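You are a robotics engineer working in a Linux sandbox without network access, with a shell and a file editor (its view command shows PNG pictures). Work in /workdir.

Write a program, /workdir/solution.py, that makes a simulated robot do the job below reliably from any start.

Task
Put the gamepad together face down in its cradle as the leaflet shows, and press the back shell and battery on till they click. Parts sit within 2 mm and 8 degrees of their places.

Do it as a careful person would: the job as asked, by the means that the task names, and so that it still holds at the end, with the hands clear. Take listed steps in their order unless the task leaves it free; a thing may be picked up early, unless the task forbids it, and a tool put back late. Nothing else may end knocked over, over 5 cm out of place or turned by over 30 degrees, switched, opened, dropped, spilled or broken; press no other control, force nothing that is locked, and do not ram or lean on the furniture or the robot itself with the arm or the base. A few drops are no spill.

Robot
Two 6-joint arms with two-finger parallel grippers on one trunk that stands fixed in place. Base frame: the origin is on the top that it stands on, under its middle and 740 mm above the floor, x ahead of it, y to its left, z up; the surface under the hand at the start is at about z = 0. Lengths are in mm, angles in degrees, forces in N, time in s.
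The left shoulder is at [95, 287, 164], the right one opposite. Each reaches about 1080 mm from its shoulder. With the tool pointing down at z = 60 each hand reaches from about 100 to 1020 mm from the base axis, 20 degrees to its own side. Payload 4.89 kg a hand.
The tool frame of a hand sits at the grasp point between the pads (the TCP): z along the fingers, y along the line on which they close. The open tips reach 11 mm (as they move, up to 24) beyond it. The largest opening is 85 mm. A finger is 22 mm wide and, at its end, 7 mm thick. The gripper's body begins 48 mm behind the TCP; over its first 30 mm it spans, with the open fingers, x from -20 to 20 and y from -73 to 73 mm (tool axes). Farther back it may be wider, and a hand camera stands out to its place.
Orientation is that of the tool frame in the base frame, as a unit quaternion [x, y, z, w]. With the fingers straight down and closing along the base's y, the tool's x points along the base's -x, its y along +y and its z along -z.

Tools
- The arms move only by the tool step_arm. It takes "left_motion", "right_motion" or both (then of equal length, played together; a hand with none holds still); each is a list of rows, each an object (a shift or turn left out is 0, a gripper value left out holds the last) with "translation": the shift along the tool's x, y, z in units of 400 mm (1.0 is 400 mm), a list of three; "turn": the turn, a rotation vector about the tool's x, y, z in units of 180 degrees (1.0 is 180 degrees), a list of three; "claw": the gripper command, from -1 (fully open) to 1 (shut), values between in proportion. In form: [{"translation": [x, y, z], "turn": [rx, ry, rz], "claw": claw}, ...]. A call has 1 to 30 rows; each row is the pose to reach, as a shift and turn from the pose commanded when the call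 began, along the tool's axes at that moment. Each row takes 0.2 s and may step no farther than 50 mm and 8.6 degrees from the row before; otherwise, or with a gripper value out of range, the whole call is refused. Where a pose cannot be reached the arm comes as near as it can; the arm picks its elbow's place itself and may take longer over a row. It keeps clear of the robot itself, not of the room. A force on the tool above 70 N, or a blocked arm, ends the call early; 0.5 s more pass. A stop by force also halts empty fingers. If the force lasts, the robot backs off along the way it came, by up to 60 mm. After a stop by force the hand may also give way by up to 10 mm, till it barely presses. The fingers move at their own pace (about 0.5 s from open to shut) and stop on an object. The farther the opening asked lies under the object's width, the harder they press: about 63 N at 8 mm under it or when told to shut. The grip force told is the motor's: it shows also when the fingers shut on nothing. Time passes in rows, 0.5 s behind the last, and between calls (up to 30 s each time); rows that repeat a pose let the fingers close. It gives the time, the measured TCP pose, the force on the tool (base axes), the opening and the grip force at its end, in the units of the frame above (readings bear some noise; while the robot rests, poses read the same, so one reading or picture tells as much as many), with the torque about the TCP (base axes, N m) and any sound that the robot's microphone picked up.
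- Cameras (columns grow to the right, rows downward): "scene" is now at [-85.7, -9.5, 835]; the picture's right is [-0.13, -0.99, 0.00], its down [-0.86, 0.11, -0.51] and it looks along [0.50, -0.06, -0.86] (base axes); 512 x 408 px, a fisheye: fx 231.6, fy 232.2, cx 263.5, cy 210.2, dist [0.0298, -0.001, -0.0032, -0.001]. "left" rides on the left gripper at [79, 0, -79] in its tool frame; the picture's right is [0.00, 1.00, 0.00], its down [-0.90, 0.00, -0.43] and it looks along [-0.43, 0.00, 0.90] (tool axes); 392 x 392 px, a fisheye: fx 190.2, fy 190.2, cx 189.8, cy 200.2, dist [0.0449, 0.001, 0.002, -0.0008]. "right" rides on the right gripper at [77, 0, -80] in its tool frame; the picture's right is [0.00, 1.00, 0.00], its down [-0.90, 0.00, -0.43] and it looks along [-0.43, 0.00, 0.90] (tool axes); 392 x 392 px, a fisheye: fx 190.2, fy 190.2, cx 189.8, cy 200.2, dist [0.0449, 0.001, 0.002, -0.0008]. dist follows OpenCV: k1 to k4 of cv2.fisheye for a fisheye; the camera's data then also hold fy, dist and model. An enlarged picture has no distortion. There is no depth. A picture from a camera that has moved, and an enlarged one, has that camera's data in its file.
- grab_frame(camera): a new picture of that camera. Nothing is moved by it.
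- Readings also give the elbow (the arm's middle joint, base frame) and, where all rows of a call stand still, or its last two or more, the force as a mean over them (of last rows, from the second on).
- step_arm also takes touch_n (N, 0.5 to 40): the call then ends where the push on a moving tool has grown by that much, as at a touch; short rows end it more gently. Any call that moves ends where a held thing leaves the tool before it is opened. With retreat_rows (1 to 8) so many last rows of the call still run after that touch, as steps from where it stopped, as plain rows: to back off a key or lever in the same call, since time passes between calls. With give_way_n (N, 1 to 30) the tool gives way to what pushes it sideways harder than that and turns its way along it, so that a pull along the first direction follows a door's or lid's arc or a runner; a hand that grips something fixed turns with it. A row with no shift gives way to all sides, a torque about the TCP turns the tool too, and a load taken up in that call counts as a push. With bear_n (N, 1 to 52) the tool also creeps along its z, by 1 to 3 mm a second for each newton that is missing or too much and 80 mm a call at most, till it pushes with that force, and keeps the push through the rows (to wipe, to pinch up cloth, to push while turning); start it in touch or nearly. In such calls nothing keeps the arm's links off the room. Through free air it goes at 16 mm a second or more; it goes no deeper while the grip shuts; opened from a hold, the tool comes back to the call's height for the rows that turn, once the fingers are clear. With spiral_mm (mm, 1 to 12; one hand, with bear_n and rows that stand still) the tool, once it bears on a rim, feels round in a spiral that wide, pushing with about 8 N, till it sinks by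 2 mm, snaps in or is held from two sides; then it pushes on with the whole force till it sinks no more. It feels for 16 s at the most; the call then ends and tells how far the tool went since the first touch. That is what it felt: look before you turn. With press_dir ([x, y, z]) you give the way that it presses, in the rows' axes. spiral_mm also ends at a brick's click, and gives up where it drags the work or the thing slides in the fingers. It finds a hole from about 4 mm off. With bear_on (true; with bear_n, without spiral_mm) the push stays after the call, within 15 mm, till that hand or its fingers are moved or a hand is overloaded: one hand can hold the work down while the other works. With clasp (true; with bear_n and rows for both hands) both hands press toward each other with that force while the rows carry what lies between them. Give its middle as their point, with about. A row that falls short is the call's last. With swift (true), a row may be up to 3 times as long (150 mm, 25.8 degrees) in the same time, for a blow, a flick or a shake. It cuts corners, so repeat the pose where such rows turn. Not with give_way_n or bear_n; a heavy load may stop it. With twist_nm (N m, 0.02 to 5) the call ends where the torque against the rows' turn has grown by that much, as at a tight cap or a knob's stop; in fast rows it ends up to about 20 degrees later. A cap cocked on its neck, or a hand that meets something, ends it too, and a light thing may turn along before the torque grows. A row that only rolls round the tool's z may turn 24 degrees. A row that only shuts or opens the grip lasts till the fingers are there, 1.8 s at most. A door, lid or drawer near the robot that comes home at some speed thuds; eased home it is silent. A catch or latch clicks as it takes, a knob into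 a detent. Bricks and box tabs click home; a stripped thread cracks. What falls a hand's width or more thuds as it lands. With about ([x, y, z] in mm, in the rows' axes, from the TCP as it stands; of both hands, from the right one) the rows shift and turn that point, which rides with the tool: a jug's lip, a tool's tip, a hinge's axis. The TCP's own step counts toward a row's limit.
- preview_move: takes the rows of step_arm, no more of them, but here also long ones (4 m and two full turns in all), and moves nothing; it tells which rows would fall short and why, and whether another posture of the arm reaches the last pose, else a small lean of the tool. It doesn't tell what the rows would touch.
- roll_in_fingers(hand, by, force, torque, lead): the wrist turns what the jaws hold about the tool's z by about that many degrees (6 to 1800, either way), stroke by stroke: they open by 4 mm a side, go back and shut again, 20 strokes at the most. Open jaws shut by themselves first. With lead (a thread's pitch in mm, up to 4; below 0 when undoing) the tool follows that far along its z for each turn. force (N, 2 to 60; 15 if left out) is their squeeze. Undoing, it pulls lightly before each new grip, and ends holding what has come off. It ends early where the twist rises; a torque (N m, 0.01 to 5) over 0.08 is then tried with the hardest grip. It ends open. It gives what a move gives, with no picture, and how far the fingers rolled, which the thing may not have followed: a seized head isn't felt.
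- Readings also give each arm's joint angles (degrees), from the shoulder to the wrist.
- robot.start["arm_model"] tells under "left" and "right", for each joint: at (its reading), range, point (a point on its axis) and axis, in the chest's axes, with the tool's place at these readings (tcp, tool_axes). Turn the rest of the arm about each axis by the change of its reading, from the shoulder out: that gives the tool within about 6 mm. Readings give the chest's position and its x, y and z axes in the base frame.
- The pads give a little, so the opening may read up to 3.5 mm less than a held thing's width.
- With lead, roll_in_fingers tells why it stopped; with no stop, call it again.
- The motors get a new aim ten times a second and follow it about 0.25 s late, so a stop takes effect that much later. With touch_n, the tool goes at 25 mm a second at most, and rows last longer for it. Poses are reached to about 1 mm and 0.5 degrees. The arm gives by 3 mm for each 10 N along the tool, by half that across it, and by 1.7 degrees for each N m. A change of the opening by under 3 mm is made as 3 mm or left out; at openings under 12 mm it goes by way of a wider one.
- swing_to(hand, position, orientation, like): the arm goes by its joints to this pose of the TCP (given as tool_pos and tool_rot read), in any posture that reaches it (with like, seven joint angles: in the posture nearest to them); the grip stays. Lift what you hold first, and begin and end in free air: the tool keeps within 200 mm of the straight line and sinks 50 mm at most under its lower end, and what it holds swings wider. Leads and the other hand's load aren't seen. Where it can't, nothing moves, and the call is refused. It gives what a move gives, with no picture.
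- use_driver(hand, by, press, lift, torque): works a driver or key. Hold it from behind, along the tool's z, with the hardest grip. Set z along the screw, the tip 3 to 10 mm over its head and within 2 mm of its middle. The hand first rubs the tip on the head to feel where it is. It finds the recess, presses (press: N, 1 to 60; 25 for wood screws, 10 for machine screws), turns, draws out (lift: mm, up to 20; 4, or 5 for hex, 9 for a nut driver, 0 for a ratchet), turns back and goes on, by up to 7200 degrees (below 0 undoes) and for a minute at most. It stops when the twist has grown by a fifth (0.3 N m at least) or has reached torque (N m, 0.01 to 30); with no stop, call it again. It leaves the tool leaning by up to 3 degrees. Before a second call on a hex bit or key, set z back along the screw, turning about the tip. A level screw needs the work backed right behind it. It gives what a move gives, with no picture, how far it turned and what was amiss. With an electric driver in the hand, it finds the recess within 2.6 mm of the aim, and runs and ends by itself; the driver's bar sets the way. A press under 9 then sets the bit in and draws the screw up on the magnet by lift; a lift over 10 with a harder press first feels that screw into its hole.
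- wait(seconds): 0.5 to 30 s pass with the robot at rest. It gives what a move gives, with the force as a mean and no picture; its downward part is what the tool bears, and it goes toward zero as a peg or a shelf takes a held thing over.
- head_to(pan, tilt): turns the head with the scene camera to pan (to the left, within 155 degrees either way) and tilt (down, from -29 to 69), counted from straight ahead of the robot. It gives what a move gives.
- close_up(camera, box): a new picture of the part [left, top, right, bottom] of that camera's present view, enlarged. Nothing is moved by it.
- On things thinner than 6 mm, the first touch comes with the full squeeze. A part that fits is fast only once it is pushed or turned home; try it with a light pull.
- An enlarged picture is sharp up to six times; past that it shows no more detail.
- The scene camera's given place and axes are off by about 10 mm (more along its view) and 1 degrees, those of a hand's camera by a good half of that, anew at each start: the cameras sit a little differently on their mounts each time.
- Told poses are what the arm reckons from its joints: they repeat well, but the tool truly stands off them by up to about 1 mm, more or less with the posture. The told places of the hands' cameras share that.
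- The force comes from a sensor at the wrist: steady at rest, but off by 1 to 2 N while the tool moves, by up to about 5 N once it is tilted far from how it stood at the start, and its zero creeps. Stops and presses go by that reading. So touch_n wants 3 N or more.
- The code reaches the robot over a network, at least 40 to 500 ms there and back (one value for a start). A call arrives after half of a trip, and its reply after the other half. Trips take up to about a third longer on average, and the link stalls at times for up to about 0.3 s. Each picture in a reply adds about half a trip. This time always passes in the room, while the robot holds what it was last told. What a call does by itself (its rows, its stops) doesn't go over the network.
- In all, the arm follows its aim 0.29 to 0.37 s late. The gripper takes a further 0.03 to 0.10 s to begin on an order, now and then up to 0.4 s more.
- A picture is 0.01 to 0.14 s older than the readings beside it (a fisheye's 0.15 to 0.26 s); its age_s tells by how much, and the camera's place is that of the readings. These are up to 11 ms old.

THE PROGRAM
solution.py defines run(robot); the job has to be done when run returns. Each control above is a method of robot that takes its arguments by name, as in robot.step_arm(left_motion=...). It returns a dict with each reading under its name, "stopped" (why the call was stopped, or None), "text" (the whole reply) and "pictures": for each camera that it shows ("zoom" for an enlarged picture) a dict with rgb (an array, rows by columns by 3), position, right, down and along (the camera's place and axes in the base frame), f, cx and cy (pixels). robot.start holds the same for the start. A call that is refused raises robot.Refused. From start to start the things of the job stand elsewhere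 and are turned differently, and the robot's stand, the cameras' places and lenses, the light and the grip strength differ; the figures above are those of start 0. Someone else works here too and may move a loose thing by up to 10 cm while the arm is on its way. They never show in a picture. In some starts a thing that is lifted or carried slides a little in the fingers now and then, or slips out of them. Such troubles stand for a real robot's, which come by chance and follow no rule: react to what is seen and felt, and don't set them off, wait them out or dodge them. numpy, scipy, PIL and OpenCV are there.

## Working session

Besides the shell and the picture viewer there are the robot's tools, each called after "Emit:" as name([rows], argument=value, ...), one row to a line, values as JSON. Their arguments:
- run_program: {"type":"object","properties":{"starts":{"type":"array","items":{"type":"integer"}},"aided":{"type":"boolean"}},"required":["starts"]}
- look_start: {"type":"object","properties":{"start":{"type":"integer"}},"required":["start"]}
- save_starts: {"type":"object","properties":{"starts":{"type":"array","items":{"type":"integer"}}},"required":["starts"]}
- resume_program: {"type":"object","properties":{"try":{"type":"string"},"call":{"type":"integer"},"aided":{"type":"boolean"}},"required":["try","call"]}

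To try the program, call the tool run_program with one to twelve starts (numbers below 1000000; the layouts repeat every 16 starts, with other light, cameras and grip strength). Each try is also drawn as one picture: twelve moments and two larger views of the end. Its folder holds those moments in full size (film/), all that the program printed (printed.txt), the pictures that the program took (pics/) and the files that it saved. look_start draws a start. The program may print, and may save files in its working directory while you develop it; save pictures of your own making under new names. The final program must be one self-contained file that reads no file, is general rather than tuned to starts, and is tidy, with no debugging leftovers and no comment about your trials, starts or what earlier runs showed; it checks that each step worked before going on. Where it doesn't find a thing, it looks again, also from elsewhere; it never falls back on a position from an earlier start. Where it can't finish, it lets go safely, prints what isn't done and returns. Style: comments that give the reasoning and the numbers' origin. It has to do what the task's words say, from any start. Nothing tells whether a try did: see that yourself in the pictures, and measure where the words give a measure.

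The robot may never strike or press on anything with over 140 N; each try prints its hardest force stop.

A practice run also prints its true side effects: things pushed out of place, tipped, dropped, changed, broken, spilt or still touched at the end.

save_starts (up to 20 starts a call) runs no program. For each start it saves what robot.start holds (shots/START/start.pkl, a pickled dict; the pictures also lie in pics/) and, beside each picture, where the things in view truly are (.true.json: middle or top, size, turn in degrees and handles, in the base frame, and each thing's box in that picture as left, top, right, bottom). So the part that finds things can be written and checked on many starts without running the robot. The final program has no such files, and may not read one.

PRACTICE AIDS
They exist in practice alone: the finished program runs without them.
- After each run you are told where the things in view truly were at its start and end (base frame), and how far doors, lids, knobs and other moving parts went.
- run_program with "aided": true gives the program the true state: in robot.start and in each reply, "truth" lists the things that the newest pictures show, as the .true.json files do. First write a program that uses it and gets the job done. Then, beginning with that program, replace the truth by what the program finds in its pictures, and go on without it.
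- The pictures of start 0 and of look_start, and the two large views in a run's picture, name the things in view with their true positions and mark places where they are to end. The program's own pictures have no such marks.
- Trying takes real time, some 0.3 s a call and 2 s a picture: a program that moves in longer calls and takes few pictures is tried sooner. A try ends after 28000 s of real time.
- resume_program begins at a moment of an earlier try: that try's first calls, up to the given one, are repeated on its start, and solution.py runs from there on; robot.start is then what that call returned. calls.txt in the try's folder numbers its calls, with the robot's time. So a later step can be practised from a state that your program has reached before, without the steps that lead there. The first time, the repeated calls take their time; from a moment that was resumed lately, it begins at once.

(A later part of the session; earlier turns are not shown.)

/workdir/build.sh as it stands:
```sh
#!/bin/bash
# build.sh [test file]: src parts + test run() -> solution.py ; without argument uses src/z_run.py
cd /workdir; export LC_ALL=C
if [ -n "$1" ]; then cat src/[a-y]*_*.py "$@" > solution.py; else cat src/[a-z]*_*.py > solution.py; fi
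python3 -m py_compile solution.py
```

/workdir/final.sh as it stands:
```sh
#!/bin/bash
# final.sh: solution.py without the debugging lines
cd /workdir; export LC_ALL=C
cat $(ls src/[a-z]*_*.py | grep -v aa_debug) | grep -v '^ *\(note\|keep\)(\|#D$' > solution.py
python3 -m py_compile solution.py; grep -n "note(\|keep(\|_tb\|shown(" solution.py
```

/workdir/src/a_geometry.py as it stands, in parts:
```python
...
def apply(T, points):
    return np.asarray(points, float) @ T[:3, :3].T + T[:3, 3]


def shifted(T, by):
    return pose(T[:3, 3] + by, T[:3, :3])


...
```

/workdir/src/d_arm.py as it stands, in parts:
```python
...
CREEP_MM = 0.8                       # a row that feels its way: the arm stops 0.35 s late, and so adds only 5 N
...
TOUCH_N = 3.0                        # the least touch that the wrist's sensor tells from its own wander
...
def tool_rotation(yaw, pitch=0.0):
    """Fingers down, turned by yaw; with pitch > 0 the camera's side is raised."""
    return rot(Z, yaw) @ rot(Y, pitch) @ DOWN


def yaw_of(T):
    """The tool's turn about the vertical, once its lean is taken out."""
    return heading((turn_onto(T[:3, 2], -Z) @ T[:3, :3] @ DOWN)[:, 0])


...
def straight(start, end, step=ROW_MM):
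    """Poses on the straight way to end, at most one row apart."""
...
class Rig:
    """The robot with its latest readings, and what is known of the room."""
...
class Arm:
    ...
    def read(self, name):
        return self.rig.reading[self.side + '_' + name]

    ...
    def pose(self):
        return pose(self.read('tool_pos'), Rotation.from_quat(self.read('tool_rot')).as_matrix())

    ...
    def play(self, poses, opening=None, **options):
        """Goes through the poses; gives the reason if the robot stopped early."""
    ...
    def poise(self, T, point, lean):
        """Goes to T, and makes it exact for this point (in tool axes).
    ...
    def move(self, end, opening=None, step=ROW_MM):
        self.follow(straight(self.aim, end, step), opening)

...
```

```bash
cd /workdir && awk 'NR>=735 && NR<=856 {printf "%s:%s(%.1f) ", $1, substr($4,1,4), $2-p} {p=$2}' runs/057_start160000/calls.txt; echo; for d in runs/05[23]_*; do sed -n '/===== battery/,$p' $d/log.txt | grep 'chose' | tail -1 | cut -c8-90; done; cat from.sh
```

```text
735:step(2.0) 736:swin(1.0) 737:step(1.4) 738:step(2.1) 739:step(1.4) 740:step(1.4) 741:swin(1.0) 742:step(1.4) 743:step(1.8) 744:step(1.4) 745:step(1.4) 746:swin(1.0) 747:step(1.4) 748:step(2.2) 749:step(1.4) 750:step(1.4) 751:swin(1.0) 752:step(1.4) 753:step(1.8) 754:step(1.4) 755:step(1.4) 756:swin(1.0) 757:step(1.4) 758:step(2.0) 759:step(1.4) 760:step(2.0) 761:swin(1.0) 762:clos(0.1) 763:clos(0.2) 764:step(1.3) 765:step(2.0) 766:swin(1.0) 767:step(1.4) 768:step(2.1) 769:step(1.4) 770:step(1.4) 771:swin(1.0) 772:step(1.4) 773:step(1.8) 774:step(1.4) 775:step(1.4) 776:swin(1.0) 777:step(1.3) 778:step(2.0) 779:step(1.4) 780:step(1.4) 781:swin(1.0) 782:step(1.4) 783:step(2.0) 784:step(1.4) 785:step(1.4) 786:swin(1.0) 787:step(1.4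) 788:step(2.0) 789:step(1.4) 790:step(1.4) 791:swin(1.0) 792:step(1.4) 793:step(1.8) 794:step(1.4) 795:step(1.4) 796:swin(1.0) 797:step(1.4) 798:step(1.6) 799:step(1.3) 800:step(2.0) 801:swin(1.1) 802:clos(0.1) 803:clos(0.2) 804:step(1.4) 805:step(2.0) 806:swin(1.0) 807:step(1.4) 808:step(1.9) 809:step(1.4) 810:step(1.4) 811:swin(1.0) 812:step(1.4) 813:step(1.9) 814:step(1.4) 815:step(1.4) 816:swin(1.0) 817:step(1.4) 818:step(1.9) 819:step(1.4) 820:step(1.4) 821:swin(1.0) 822:step(1.4) 823:step(1.9) 824:step(1.4) 825:step(1.4) 826:swin(1.0) 827:step(1.4) 828:step(2.1) 829:step(1.4) 830:step(1.4) 831:swin(1.0) 832:step(1.4) 833:step(1.7) 834:step(1.4) 835:step(1.4) 836:swin(1.0) 837:step(1.4) 838:step(2.0) 839:step(1.4) 840:step(1.4) 841:swin(1.0) 842:step(1.4) 843:step(2.0) 844:step(1.5) 845:step(1.3) 846:swin(1.0) 847:step(1.4) 848:step(1.5) 849:step(1.5) 850:step(2.0) 851:swin(1.0) 852:clos(0.1) 853:clos(0.2) 854:step(1.4) 855:prev(1.4) 856:prev(0.4) 
chose False cost 1.4 w 32 lean 0/0 yaw 72/90 refused 0 [-0.   0.  22.9]
chose False cost 1.4 w 32 lean 0/0 yaw 65/90 refused 0 [ 0.   0.  22.9]
chose False cost 1.7 w 32 lean 0/0 yaw 43/90 refused 1 [ 0.   0.  22.9]
chose False cost 1.5 w 32 lean 0/0 yaw 145/90 refused 0 [ 0.   0.  22.9]
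chose False cost 1.5 w 32 lean 0/0 yaw -98/90 refused 0 [ 0.  -0.  22.9]
chose False cost 1.6 w 32 lean 0/0 yaw 7/90 refused 1 [-0.  -0.  22.9]
chose False cost 1.5 w 32 lean 0/0 yaw -83/90 refused 0 [-0.   0.  22.9]
chose False cost 1.5 w 32 lean 0/0 yaw 51/90 refused 0 [-0.   0.  22.9]
chose False cost 1.5 w 32 lean 0/0 yaw 53/90 refused 0 [ 0.   0.  22.9]
chose False cost 1.4 w 32 lean 0/0 yaw 75/90 refused 0 [ 0.  -0.  22.9]
chose False cost 1.4 w 32 lean 0/0 yaw 106/90 refused 0 [ 0.  -0.  22.9]
chose False cost 1.4 w 32 lean 0/0 yaw 97/90 refused 0 [-0.  -0.  22.9]
chose False cost 1.4 w 32 lean 0/0 yaw 54/90 refused 0 [ 0.   0.  22.9]
chose False cost 1.4 w 32 lean 0/0 yaw 86/90 refused 0 [-0.   0.  22.9]
chose False cost 1.5 w 32 lean 0/0 yaw 155/90 refused 0 [-0.   0.  22.9]
chose False cost 1.4 w 32 lean 0/0 yaw 72/90 refused 0 [ 0.  -0.  22.9]
chose False cost 1.5 w 32 lean 0/0 yaw 32/90 refused 0 [-0.   0.  22.9]
chose False cost 1.4 w 32 lean 0/0 yaw 105/90 refused 0 [ 0.  -0.  22.9]
chose False cost 1.4 w 32 lean 0/0 yaw 94/90 refused 0 [-0.  -0.  22.9]
chose False cost 1.5 w 32 lean 0/0 yaw 146/90 refused 0 [ 0.   0.  22.9]
chose False cost 1.6 w 32 lean 0/0 yaw 7/90 refused 1 [-0.   0.  22.9]
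chose False cost 1.4 w 32 lean 0/0 yaw 65/90 refused 0 [-0.   0.  22.9]
chose False cost 1.4 w 32 lean 0/0 yaw 82/90 refused 0 [-0.  -0.  22.9]
#!/bin/bash
# from.sh RUN:START STEP : program that goes on at that step, with the calibration of that run (for resume_program)
cd /workdir; (sed '/^def run/,$d' src/z_run.py; echo "FROM = $2"; python3 - "$1" <<'P'
exec(open('dev.py').read())
import sys
f=K(sys.argv[1],int(os.path.basename(sorted(glob.glob(rundir(sys.argv[1])+'/k*_both.pkl'))[0])[1:4]))[0]
print('def find_cradle(rig): return np.array(%r)'%f.bench.cradle.tolist())
print('def calibrate(arm,T):\n    arm.correction=np.array(%r); arm.white[:]=%r; return T'%(f.arm.correction.tolist(),f.arm.white.tolist()))
print('def table_white(p): return np.array(%r)'%f.arm.white.tolist())
P
cat ${3:-t_from.py}) > /tmp/tf.py; ./build.sh /tmp/tf.py
```

```bash
cd /workdir && cat > solution.py <<'E'
def run(robot):
    s = robot.start
    print({k: s[k] for k in s if k.startswith('right_') and 'joint' not in k}, s.get('stopped'))
    r = robot.grab_frame(camera='right')
    for t in r.get('truth', []):
        if any(w in str(t) for w in ('battery', 'back shell', 'cradle')):
            print(t)
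    robot.close_up(camera='right', box=[130, 130, 260, 280])
E
sed -n 712,734p runs/057_start160000/calls.txt | tr '\n' ';'
```

```text
712 1163.5 s step_arm;713 1169.6 s preview_move;714 1172.0 s step_arm;715 1172.1 s close_up;716 1172.3 s preview_move;717 1174.7 s step_arm;718 1174.9 s close_up;719 1175.1 s preview_move;720 1177.3 s step_arm;721 1177.5 s close_up;722 1187.5 s preview_move;723 1189.7 s step_arm;724 1190.6 s swing_to;725 1190.8 s close_up;726 1195.4 s step_arm;727 1197.0 s step_arm;728 1199.2 s step_arm;729 1199.3 s preview_move;730 1201.8 s step_arm;731 1202.8 s swing_to;732 1202.9 s close_up;733 1203.1 s close_up;734 1204.3 s step_arm;
```

Emit:
resume_program(try="057_start160000", call=753, aided=true)

```text
start 160000: the program ran to its end; ended at 1233 s after 2 calls; force stops 0; side effects: gp battery is still touched; picture: runs/059_start160000/film.png
truly, at the start (base frame, mm): gamepad face shell middle [390.0, 195.0, 26.0], turned -90.0 degrees; cross key middle [113.0, -76.0, 6.0], turned -121.0 degrees; orange gamepad button middle [143.0, 59.0, 6.0], turned -53.0 degrees; green gamepad button middle [108.0, 172.0, 6.0], turned -124.0 degrees; blue gamepad button middle [137.0, 135.0, 6.0], turned 45.0 degrees; menu key strip middle [275.0, 256.0, 16.0], turned 61.0 degrees; shoulder key middle [216.0, 168.0, 15.0], turned 82.0 degrees; shoulder key middle [350.0, 310.0, 6.0], turned -176.0 degrees; small vibration motor middle [258.0, 160.0, 19.0], turned 19.0 degrees; small vibration motor middle [159.0, 98.0, 9.0], turned -62.0 degrees; rubber contact pad middle [228.0, -145.0, 21.0], turned -90.0 degrees; rubber contact pad middle [228.0, -210.0, 21.0], turned -90.0 degrees; gamepad circuit board middle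 [300.0, -210.0, 23.0], turned -90.0 degrees; gamepad back shell middle [395.0, -210.0, 19.0], turned -90.0 degrees; clip-on battery middle [431.0, -19.0, 17.0], turned -115.0 degrees; gamepad leaflet middle [587.0, -78.0, 133.0], turned -89.0 degrees
truly, at the end (base frame, mm): gamepad face shell middle [256.0, -11.0, 33.0], turned -90.0 degrees; cross key middle [261.0, -58.0, 26.0], turned 0.0 degrees; orange gamepad button middle [274.0, 37.0, 26.0], turned 95.0 degrees; green gamepad button middle [262.0, 50.0, 26.0], turned 74.0 degrees; blue gamepad button middle [262.0, 25.0, 26.0], turned -169.0 degrees; menu key strip middle [252.0, -11.0, 27.0], turned -90.0 degrees; shoulder key middle [292.0, 29.0, 30.0], turned -90.0 degrees; shoulder key middle [292.0, -51.0, 30.0], turned -90.0 degrees; small vibration motor middle [229.0, 43.0, 34.0], turned 169.0 degrees; small vibration motor middle [229.0, -63.0, 34.0], turned 88.0 degrees; rubber contact pad middle [261.0, 37.0, 35.0], turned -91.0 degrees; rubber contact pad middle [262.0, -59.0, 35.0], turned 90.0 degrees; gamepad circuit board middle [263.0, -11.0, 41.0], turned -91.0 degrees; gamepad back shell middle [256.0, -11.0, 42.0], turned -90.0 degrees; clip-on battery middle [268.0, -10.0, 59.0], turned -90.0 degrees; gamepad cradle middle [255.0, -10.0, 20.0], turned -90.0 degrees
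{'right_tool_pos': [268.1, -8.5, 81.9], 'right_tool_rot': [0.708, -0.706, 0.009, 0.0], 'right_force': [-0.4, 0.6, 0.2], 'right_ft_torque': [-0.14, -0.08, -0.03], 'right_grip_width': 32.0, 'right_grip_force': 31.4, 'right_elbow': [90.0, -378.0, 586.0]} stopped in row 6 (right hand): the force on the tool changed by as much as was asked; the commanded pose now lies on the row's line, as far along as the tool got
{'name': 'gamepad back shell', 'centre': [256.0, -11.0, 42.0], 'size': [152.0, 78.0, 18.0], 'yaw': -90.0, 'tilt': 0, 'foot_top_z': [33.0, 52.0]}
{'name': 'clip-on battery', 'centre': [268.0, -10.0, 59.0], 'size': [56.0, 32.0, 14.0], 'yaw': -90.0, 'tilt': 1, 'foot_top_z': [51.0, 66.0]}
{'name': 'gamepad cradle', 'centre': [255.0, -10.0, 20.0], 'size': [180.0, 104.0, 19.0], 'yaw': -90.0, 'tilt': 0, 'foot_top_z': [10.0, 29.0]}
```

```bash
cd /workdir && grep -n "def poise" -A42 src/d_arm.py && grep -n "def anchor" -A22 src/d_arm.py && grep -n "^TOUCH_N\|^CREEP_MM" src/*.py && grep -n "class Rig" -A50 src/d_arm.py | head -90
```

```text
307:    def poise(self, T, point, lean):
308-        """Goes to T, and makes it exact for this point (in tool axes).
309-
310-        Poses are reached to half a millimetre each way; a lean of up to so many degrees makes that up.
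311-        """
312-        self.move(T, step=8)
313-        self.anchor()
314-        pivot = apply(self.aim, AIMED_POINT)
315-        lever, miss = apply(self.aim, point) - pivot, apply(T, point) - apply(self.aim, point)
316-        turn = np.degrees(np.cross(lever, miss - Z * (miss @ lever) / lever[2]) / (lever @ lever))
317-        self.move(turned(self.aim, pivot, unit(turn) * min(np.linalg.norm(turn), lean)))
318-
319-    def follow(self, poses, opening=None):
320-        """Goes through the poses in free air, and comes to rest so that a picture is of that place."""
321-        stopped = self.play(poses + poses[-1:] * 2, opening)
322-        if stopped:
323-            raise Failed(stopped)
324-        if np.linalg.norm(self.pose[:3, 3] - poses[-1][:3, 3]) > 8:
325-            raise Failed('the %s arm fell short of its aim' % self.side)
326-
327-    def go(self, route, opening=None):
328-        self.came_by = route[-25:]
329-        self.follow(route, opening)
330-
331-    def move(self, end, opening=None, step=ROW_MM):
332-        self.follow(straight(self.aim, end, step), opening)
333-
334-    def travel(self, end, opening=None, height=TRAVEL_Z):
335-        route = self.plan(end, opening=opening, height=height)
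336-        if route is None:
337-            raise Failed('no way for the %s arm' % self.side)
338-        self.go(route, opening)
339-
340-    def touch_down(self, point, yaws, leeway):
341-        """Sets the shut finger tips on a top that is within leeway of the point, in the first yaw that serves."""
342-        for yaw in yaws:
343-            on = pose(point + Z * tip_depth(0), tool_rotation(yaw))
344-            over, under = shifted(on, Z * (leeway + 2)), shifted(on, -Z * leeway)
345-            route = self.can_stand(over) and self.plan(over, [under, shifted(over, 45 * Z)], 0, HOVER_Z)
346-            if route:
347-                self.go(route, 0)
348-                if not self.play(straight(over, under, CREEP_MM) + [under], touch_n=TOUCH_N):
349-                    raise Failed('the fingers found nothing to touch')
301:    def anchor(self):
302-        """Makes the commanded pose the measured one, so that the next short moves end as near their aims as can be."""
303-        self.aim = self.pose
304-        self.rig.call('swing_to', hand=self.side, position=self.read('tool_pos'), orientation=self.read('tool_rot'),
305-                      like=self.read('joint angles'))
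306-
307-    def poise(self, T, point, lean):
308-        """Goes to T, and makes it exact for this point (in tool axes).
309-
310-        Poses are reached to half a millimetre each way; a lean of up to so many degrees makes that up.
311-        """
312-        self.move(T, step=8)
313-        self.anchor()
314-        pivot = apply(self.aim, AIMED_POINT)
315-        lever, miss = apply(self.aim, point) - pivot, apply(T, point) - apply(self.aim, point)
316-        turn = np.degrees(np.cross(lever, miss - Z * (miss @ lever) / lever[2]) / (lever @ lever))
317-        self.move(turned(self.aim, pivot, unit(turn) * min(np.linalg.norm(turn), lean)))
318-
319-    def follow(self, poses, opening=None):
320-        """Goes through the poses in free air, and comes to rest so that a picture is of that place."""
321-        stopped = self.play(poses + poses[-1:] * 2, opening)
322-        if stopped:
323-            raise Failed(stopped)
src/d_arm.py:9:CREEP_MM = 0.8                       # a row that feels its way: the arm stops 0.35 s late, and so adds only 5 N
src/d_arm.py:16:TOUCH_N = 3.0                        # the least touch that the wrist's sensor tells from its own wander
115:class Rig:
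116-    """The robot with its latest readings, and what is known of the room."""
117-
118-    def __init__(self, robot):
119-        self.robot = robot
120-        self.reading = robot.start
121-        self.snaps = 0            # how often a catch has been heard to take
122-        # Till the cradle tells where the bench is, the side wall and the leaflet are taken to stand this near.
123-        self.wall_y, self.leaflet_x = -540.0, 500.0
124-        self.left, self.right = Arm(self, 'left'), Arm(self, 'right')
125-
126-    def call(self, tool, **arguments):
127-        """Calls one of the robot's tools, keeps its readings and listens for catches."""
128-        try:
129-            reply = getattr(self.robot, tool)(**arguments)
130-        except self.robot.Refused as refusal:
131-            raise Failed('%s was refused: %s' % (tool, refusal)) from refusal
132-        if 'left_tool_pos' in reply:
133-            self.reading = reply
134-        heard = reply['text'].partition('heard:')[2]
135-        if heard: note('HEARD', heard)  #D
136-        self.snaps += 'snap' in heard or 'click' in heard
137-        return reply
138-
139-
140-class Arm:
141-    """An arm with its hand and camera: plans and plays moves, and takes pictures."""
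142-
143-    def __init__(self, rig, side):
144-        self.rig, self.side = rig, side
145-        start = rig.robot.start
146-        chest = pose(start['chest position'], np.array(start['chest axes'], float).T)
147-        self.chain = Chain(start['arm_model'][side], chest)
148-        self.lens = start['pictures'][side]
149-        self.mount = pose(CAMERA_AT, rot(Y, -CAMERA_LEAN) @ rot(Z, 90))
150-        self.told_offsets = []
151-        self.correction = np.eye(4)       # from the camera's told pose to its true one
152-        self.white = np.full(3, 200.0)    # the table's colour in this camera, once it has been seen
153-        self.aim = self.pose              # the commanded pose, from which a call's rows are counted
154-        self.came_by = []
155-
156-    @property  #D
157-    def force(self): return np.array(self.read('force'), float)  #D
158-    def read(self, name):
159-        return self.rig.reading[self.side + '_' + name]
160-
161-    @property
162-    def pose(self):
163-        return pose(self.read('tool_pos'), Rotation.from_quat(self.read('tool_rot')).as_matrix())
164-
165-    @property
```

```bash
cd /workdir && cat > /tmp/t_probe.py <<'E'
def run(robot):
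    np.set_printoptions(suppress=True, precision=2, linewidth=150)
    if 'arm_model' not in robot.start or 'right' not in robot.start.get('pictures', {}):
        import pickle
        s = dict(robot.start)
        s.setdefault('pictures', {})
    rig = Rig(robot); arm = rig.right
    foot = np.array([0, 0, 30.])
    p0 = apply(arm.pose, foot)
    base = pose(p0 - tool_rotation(yaw_of(arm.pose)) @ foot, tool_rotation(yaw_of(arm.pose)))
    print('foot', p0, 'yaw', yaw_of(arm.pose))
    arm.move(shifted(arm.aim, 2 * Z))
    for dy in (-1.6, -1.2, -0.8, -0.4, 0, 0.4, 0.8):
        line = []
        for dx in (-1.0, -0.5, 0, 0.5, 1.0):
            begin = shifted(base, np.array([dx, dy, 2.0]))
            arm.poise(begin, foot, 1.1)
            b = apply(arm.pose, foot) - p0
            finish = shifted(arm.aim, -6 * Z)
            arm.play(straight(arm.aim, finish, CREEP_MM) + [finish] * 2, touch_n=TOUCH_N)
            e = apply(arm.pose, foot) - p0
            line.append('(%.1f,%.1f)%.1f' % (b[0], b[1], e[2]))
            arm.move(shifted(arm.aim, (2 - e[2]) * Z))
        print(dy, ' '.join(line))
    r = robot.grab_frame(camera='right')
    for t in r.get('truth', []):
        if any(w in str(t) for w in ('battery', 'back shell', 'cradle')):
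            print(t)
E
./build.sh /tmp/t_probe.py; cat t_from.py
```

```text
def run(robot):
    np.set_printoptions(suppress=True, precision=2); note('start')
    g = robot.grab_frame(camera='right')['pictures']['right']; robot.start['pictures'] = {'left': g, 'right': g}
    rig, fitter, done = Rig(robot), None, FROM
    try:
        fitter = Fitter(rig)
        fitter.bench.fitted = [(k.solid, s) for k, s in STEPS[:done]]
        for kind, seat in STEPS[done:]:
            if kind in (PAD, CIRCUIT, BACK) and kind is not STEPS[done - 1][0]:
                fitter.refit_strays(STEPS[:done])
            fitter.fit(kind, seat)
            done += 1
        print('The gamepad is put together; the back shell and the battery have clicked.')
    except MISHAPS as trouble:
        print('Stopped: %s. Not done: %s.' % (trouble, ', '.join(kind.name for kind, _ in STEPS[done:])))
    try:
        if fitter:
            fitter.let_go_safely()
        rig.right.withdraw()
    except MISHAPS as trouble:
        print('The hand could not withdraw: %s.' % trouble)
    note('END', rig.reading['t'])
```

Emit:
resume_program(try="057_start160000", call=753, aided=true)

```text
start 160000: the program crashed; ended at 1232 s after 0 calls; force stops 0; side effects: gp battery is still touched; picture: runs/060_start160000/film.png
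truly, at the start (base frame, mm): gamepad face shell middle [390.0, 195.0, 26.0], turned -90.0 degrees; cross key middle [113.0, -76.0, 6.0], turned -121.0 degrees; orange gamepad button middle [143.0, 59.0, 6.0], turned -53.0 degrees; green gamepad button middle [108.0, 172.0, 6.0], turned -124.0 degrees; blue gamepad button middle [137.0, 135.0, 6.0], turned 45.0 degrees; menu key strip middle [275.0, 256.0, 16.0], turned 61.0 degrees; shoulder key middle [216.0, 168.0, 15.0], turned 82.0 degrees; shoulder key middle [350.0, 310.0, 6.0], turned -176.0 degrees; small vibration motor middle [258.0, 160.0, 19.0], turned 19.0 degrees; small vibration motor middle [159.0, 98.0, 9.0], turned -62.0 degrees; rubber contact pad middle [228.0, -145.0, 21.0], turned -90.0 degrees; rubber contact pad middle [228.0, -210.0, 21.0], turned -90.0 degrees; gamepad circuit board middle [300.0, -210.0, 23.0], turned -90.0 degrees; gamepad back shell middle [395.0, -210.0, 19.0], turned -90.0 degrees; clip-on battery middle [431.0, -19.0, 17.0], turned -115.0 degrees; gamepad leaflet middle [587.0, -78.0, 133.0], turned -89.0 degrees
truly, at the end (base frame, mm): gamepad back shell middle [256.0, -11.0, 42.0], turned -90.0 degrees; clip-on battery middle [268.0, -10.0, 59.0], turned -90.0 degrees; gamepad cradle middle [255.0, -10.0, 20.0], turned -90.0 degrees; gamepad kit board middle [320.0, -10.0, 10.0], turned -90.0 degrees; gamepad leaflet middle [587.0, -78.0, 133.0], turned -89.0 degrees; duster middle [299.0, 435.0, 23.0], its own corners [[287.0, 523.0, 25.0], [280.0, 437.0, 5.0], [260.0, 379.0, 10.0], [378.0, 436.0, 6.0]], 19% lying open
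Traceback (most recent call last):
  File "solution.py", line 2541, in run
    rig = Rig(robot); arm = rig.right
  File "solution.py", line 1099, in __init__
    self.left, self.right = Arm(self, 'left'), Arm(self, 'right')
                            ~~~^^^^^^^^^^^^^^
  File "solution.py", line 1123, in __init__
    self.lens = start['pictures'][side]
                ~~~~~~~~~~~~~~~~~^^^^^^
KeyError: 'left'
```

```bash
cd /workdir && python3 - <<'E'
s=open('/tmp/t_probe.py').read()
a=s.index("    if 'arm_model'"); b=s.index("    rig = Rig")
s=s[:a]+"    g = robot.grab_frame(camera='right')['pictures']['right']; robot.start['pictures'] = {'left': g, 'right': g}\n"+s[b:]
open('/tmp/t_probe.py','w').write(s)
E
./build.sh /tmp/t_probe.py
```

```text
(no output)
```

Emit:
resume_program(try="057_start160000", call=753, aided=true)

```text
start 160000: the program ran to its end; ended at 1485 s after 178 calls; force stops 0; side effects: gp battery is still touched; picture: runs/061_start160000/film.png
truly, at the start (base frame, mm): gamepad face shell middle [390.0, 195.0, 26.0], turned -90.0 degrees; cross key middle [113.0, -76.0, 6.0], turned -121.0 degrees; orange gamepad button middle [143.0, 59.0, 6.0], turned -53.0 degrees; green gamepad button middle [108.0, 172.0, 6.0], turned -124.0 degrees; blue gamepad button middle [137.0, 135.0, 6.0], turned 45.0 degrees; menu key strip middle [275.0, 256.0, 16.0], turned 61.0 degrees; shoulder key middle [216.0, 168.0, 15.0], turned 82.0 degrees; shoulder key middle [350.0, 310.0, 6.0], turned -176.0 degrees; small vibration motor middle [258.0, 160.0, 19.0], turned 19.0 degrees; small vibration motor middle [159.0, 98.0, 9.0], turned -62.0 degrees; rubber contact pad middle [228.0, -145.0, 21.0], turned -90.0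 degrees; rubber contact pad middle [228.0, -210.0, 21.0], turned -90.0 degrees; gamepad circuit board middle [300.0, -210.0, 23.0], turned -90.0 degrees; gamepad back shell middle [395.0, -210.0, 19.0], turned -90.0 degrees; clip-on battery middle [431.0, -19.0, 17.0], turned -115.0 degrees; gamepad leaflet middle [587.0, -78.0, 133.0], turned -89.0 degrees
truly, at the end (base frame, mm): gamepad face shell middle [256.0, -10.0, 33.0], turned -90.0 degrees; gamepad back shell middle [256.0, -10.0, 42.0], turned -90.0 degrees; clip-on battery middle [269.0, -9.0, 61.0], turned -90.0 degrees; gamepad cradle middle [255.0, -10.0, 20.0], turned -90.0 degrees; gamepad kit board middle [320.0, -10.0, 10.0], turned -90.0 degrees; gamepad leaflet middle [587.0, -78.0, 133.0], turned -89.0 degrees; duster middle [299.0, 435.0, 23.0], its own corners [[287.0, 523.0, 25.0], [280.0, 437.0, 5.0], [260.0, 379.0, 10.0], [378.0, 436.0, 6.0]], 19% lying open
foot [268.48  -8.88  51.9 ] yaw 90.16208130496295
-1.6 (-1.0,-1.5)-0.2 (-0.4,-1.6)0.1 (-0.1,-1.5)0.1 (0.5,-1.5)-0.0 (0.8,-1.5)-0.2
-1.2 (-1.0,-1.2)0.3 (-0.8,-1.2)0.2 (-0.0,-1.1)-0.4 (0.7,-1.5)0.3 (0.9,-1.5)0.2
-0.8 (-1.0,-0.8)-2.8 (-0.4,-0.9)-2.7 (-0.2,-0.8)-2.8 (0.4,-0.6)-0.1 (1.2,-0.9)0.2
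-0.4 (-1.0,-0.4)-2.8 (-0.6,-0.3)-2.7 (-0.1,-0.4)0.0 (0.6,-0.4)0.3 (1.0,-0.4)0.3
0 (-0.9,0.1)0.0 (-0.4,0.2)0.5 (-0.0,-0.2)-2.6 (0.6,0.1)0.1 (1.0,-0.1)-0.2
0.4 (-1.1,0.1)0.3 (-0.5,0.5)-2.6 (-0.1,0.5)-2.6 (0.5,0.4)-0.1 (0.6,0.4)-0.6
0.8 (-1.0,0.7)-0.2 (-0.4,0.9)0.3 (0.0,1.0)0.3 (0.6,0.7)0.3 (1.0,0.8)0.2
{'name': 'gamepad back shell', 'centre': [256.0, -10.0, 42.0], 'size': [152.0, 78.0, 18.0], 'yaw': -90.0, 'tilt': 0, 'foot_top_z': [33.0, 52.0]}
{'name': 'clip-on battery', 'centre': [269.0, -9.0, 61.0], 'size': [56.0, 32.0, 14.0], 'yaw': -90.0, 'tilt': 1, 'foot_top_z': [53.0, 69.0]}
{'name': 'gamepad cradle', 'centre': [255.0, -10.0, 20.0], 'size': [180.0, 104.0, 19.0], 'yaw': -90.0, 'tilt': 0, 'foot_top_z': [10.0, 29.0]}
```

```bash
cd /workdir && ./final.sh; cmp solution.py runs/057_start48007/solution.py && echo same; cp solution.py final_057.py
```

```text
same
```

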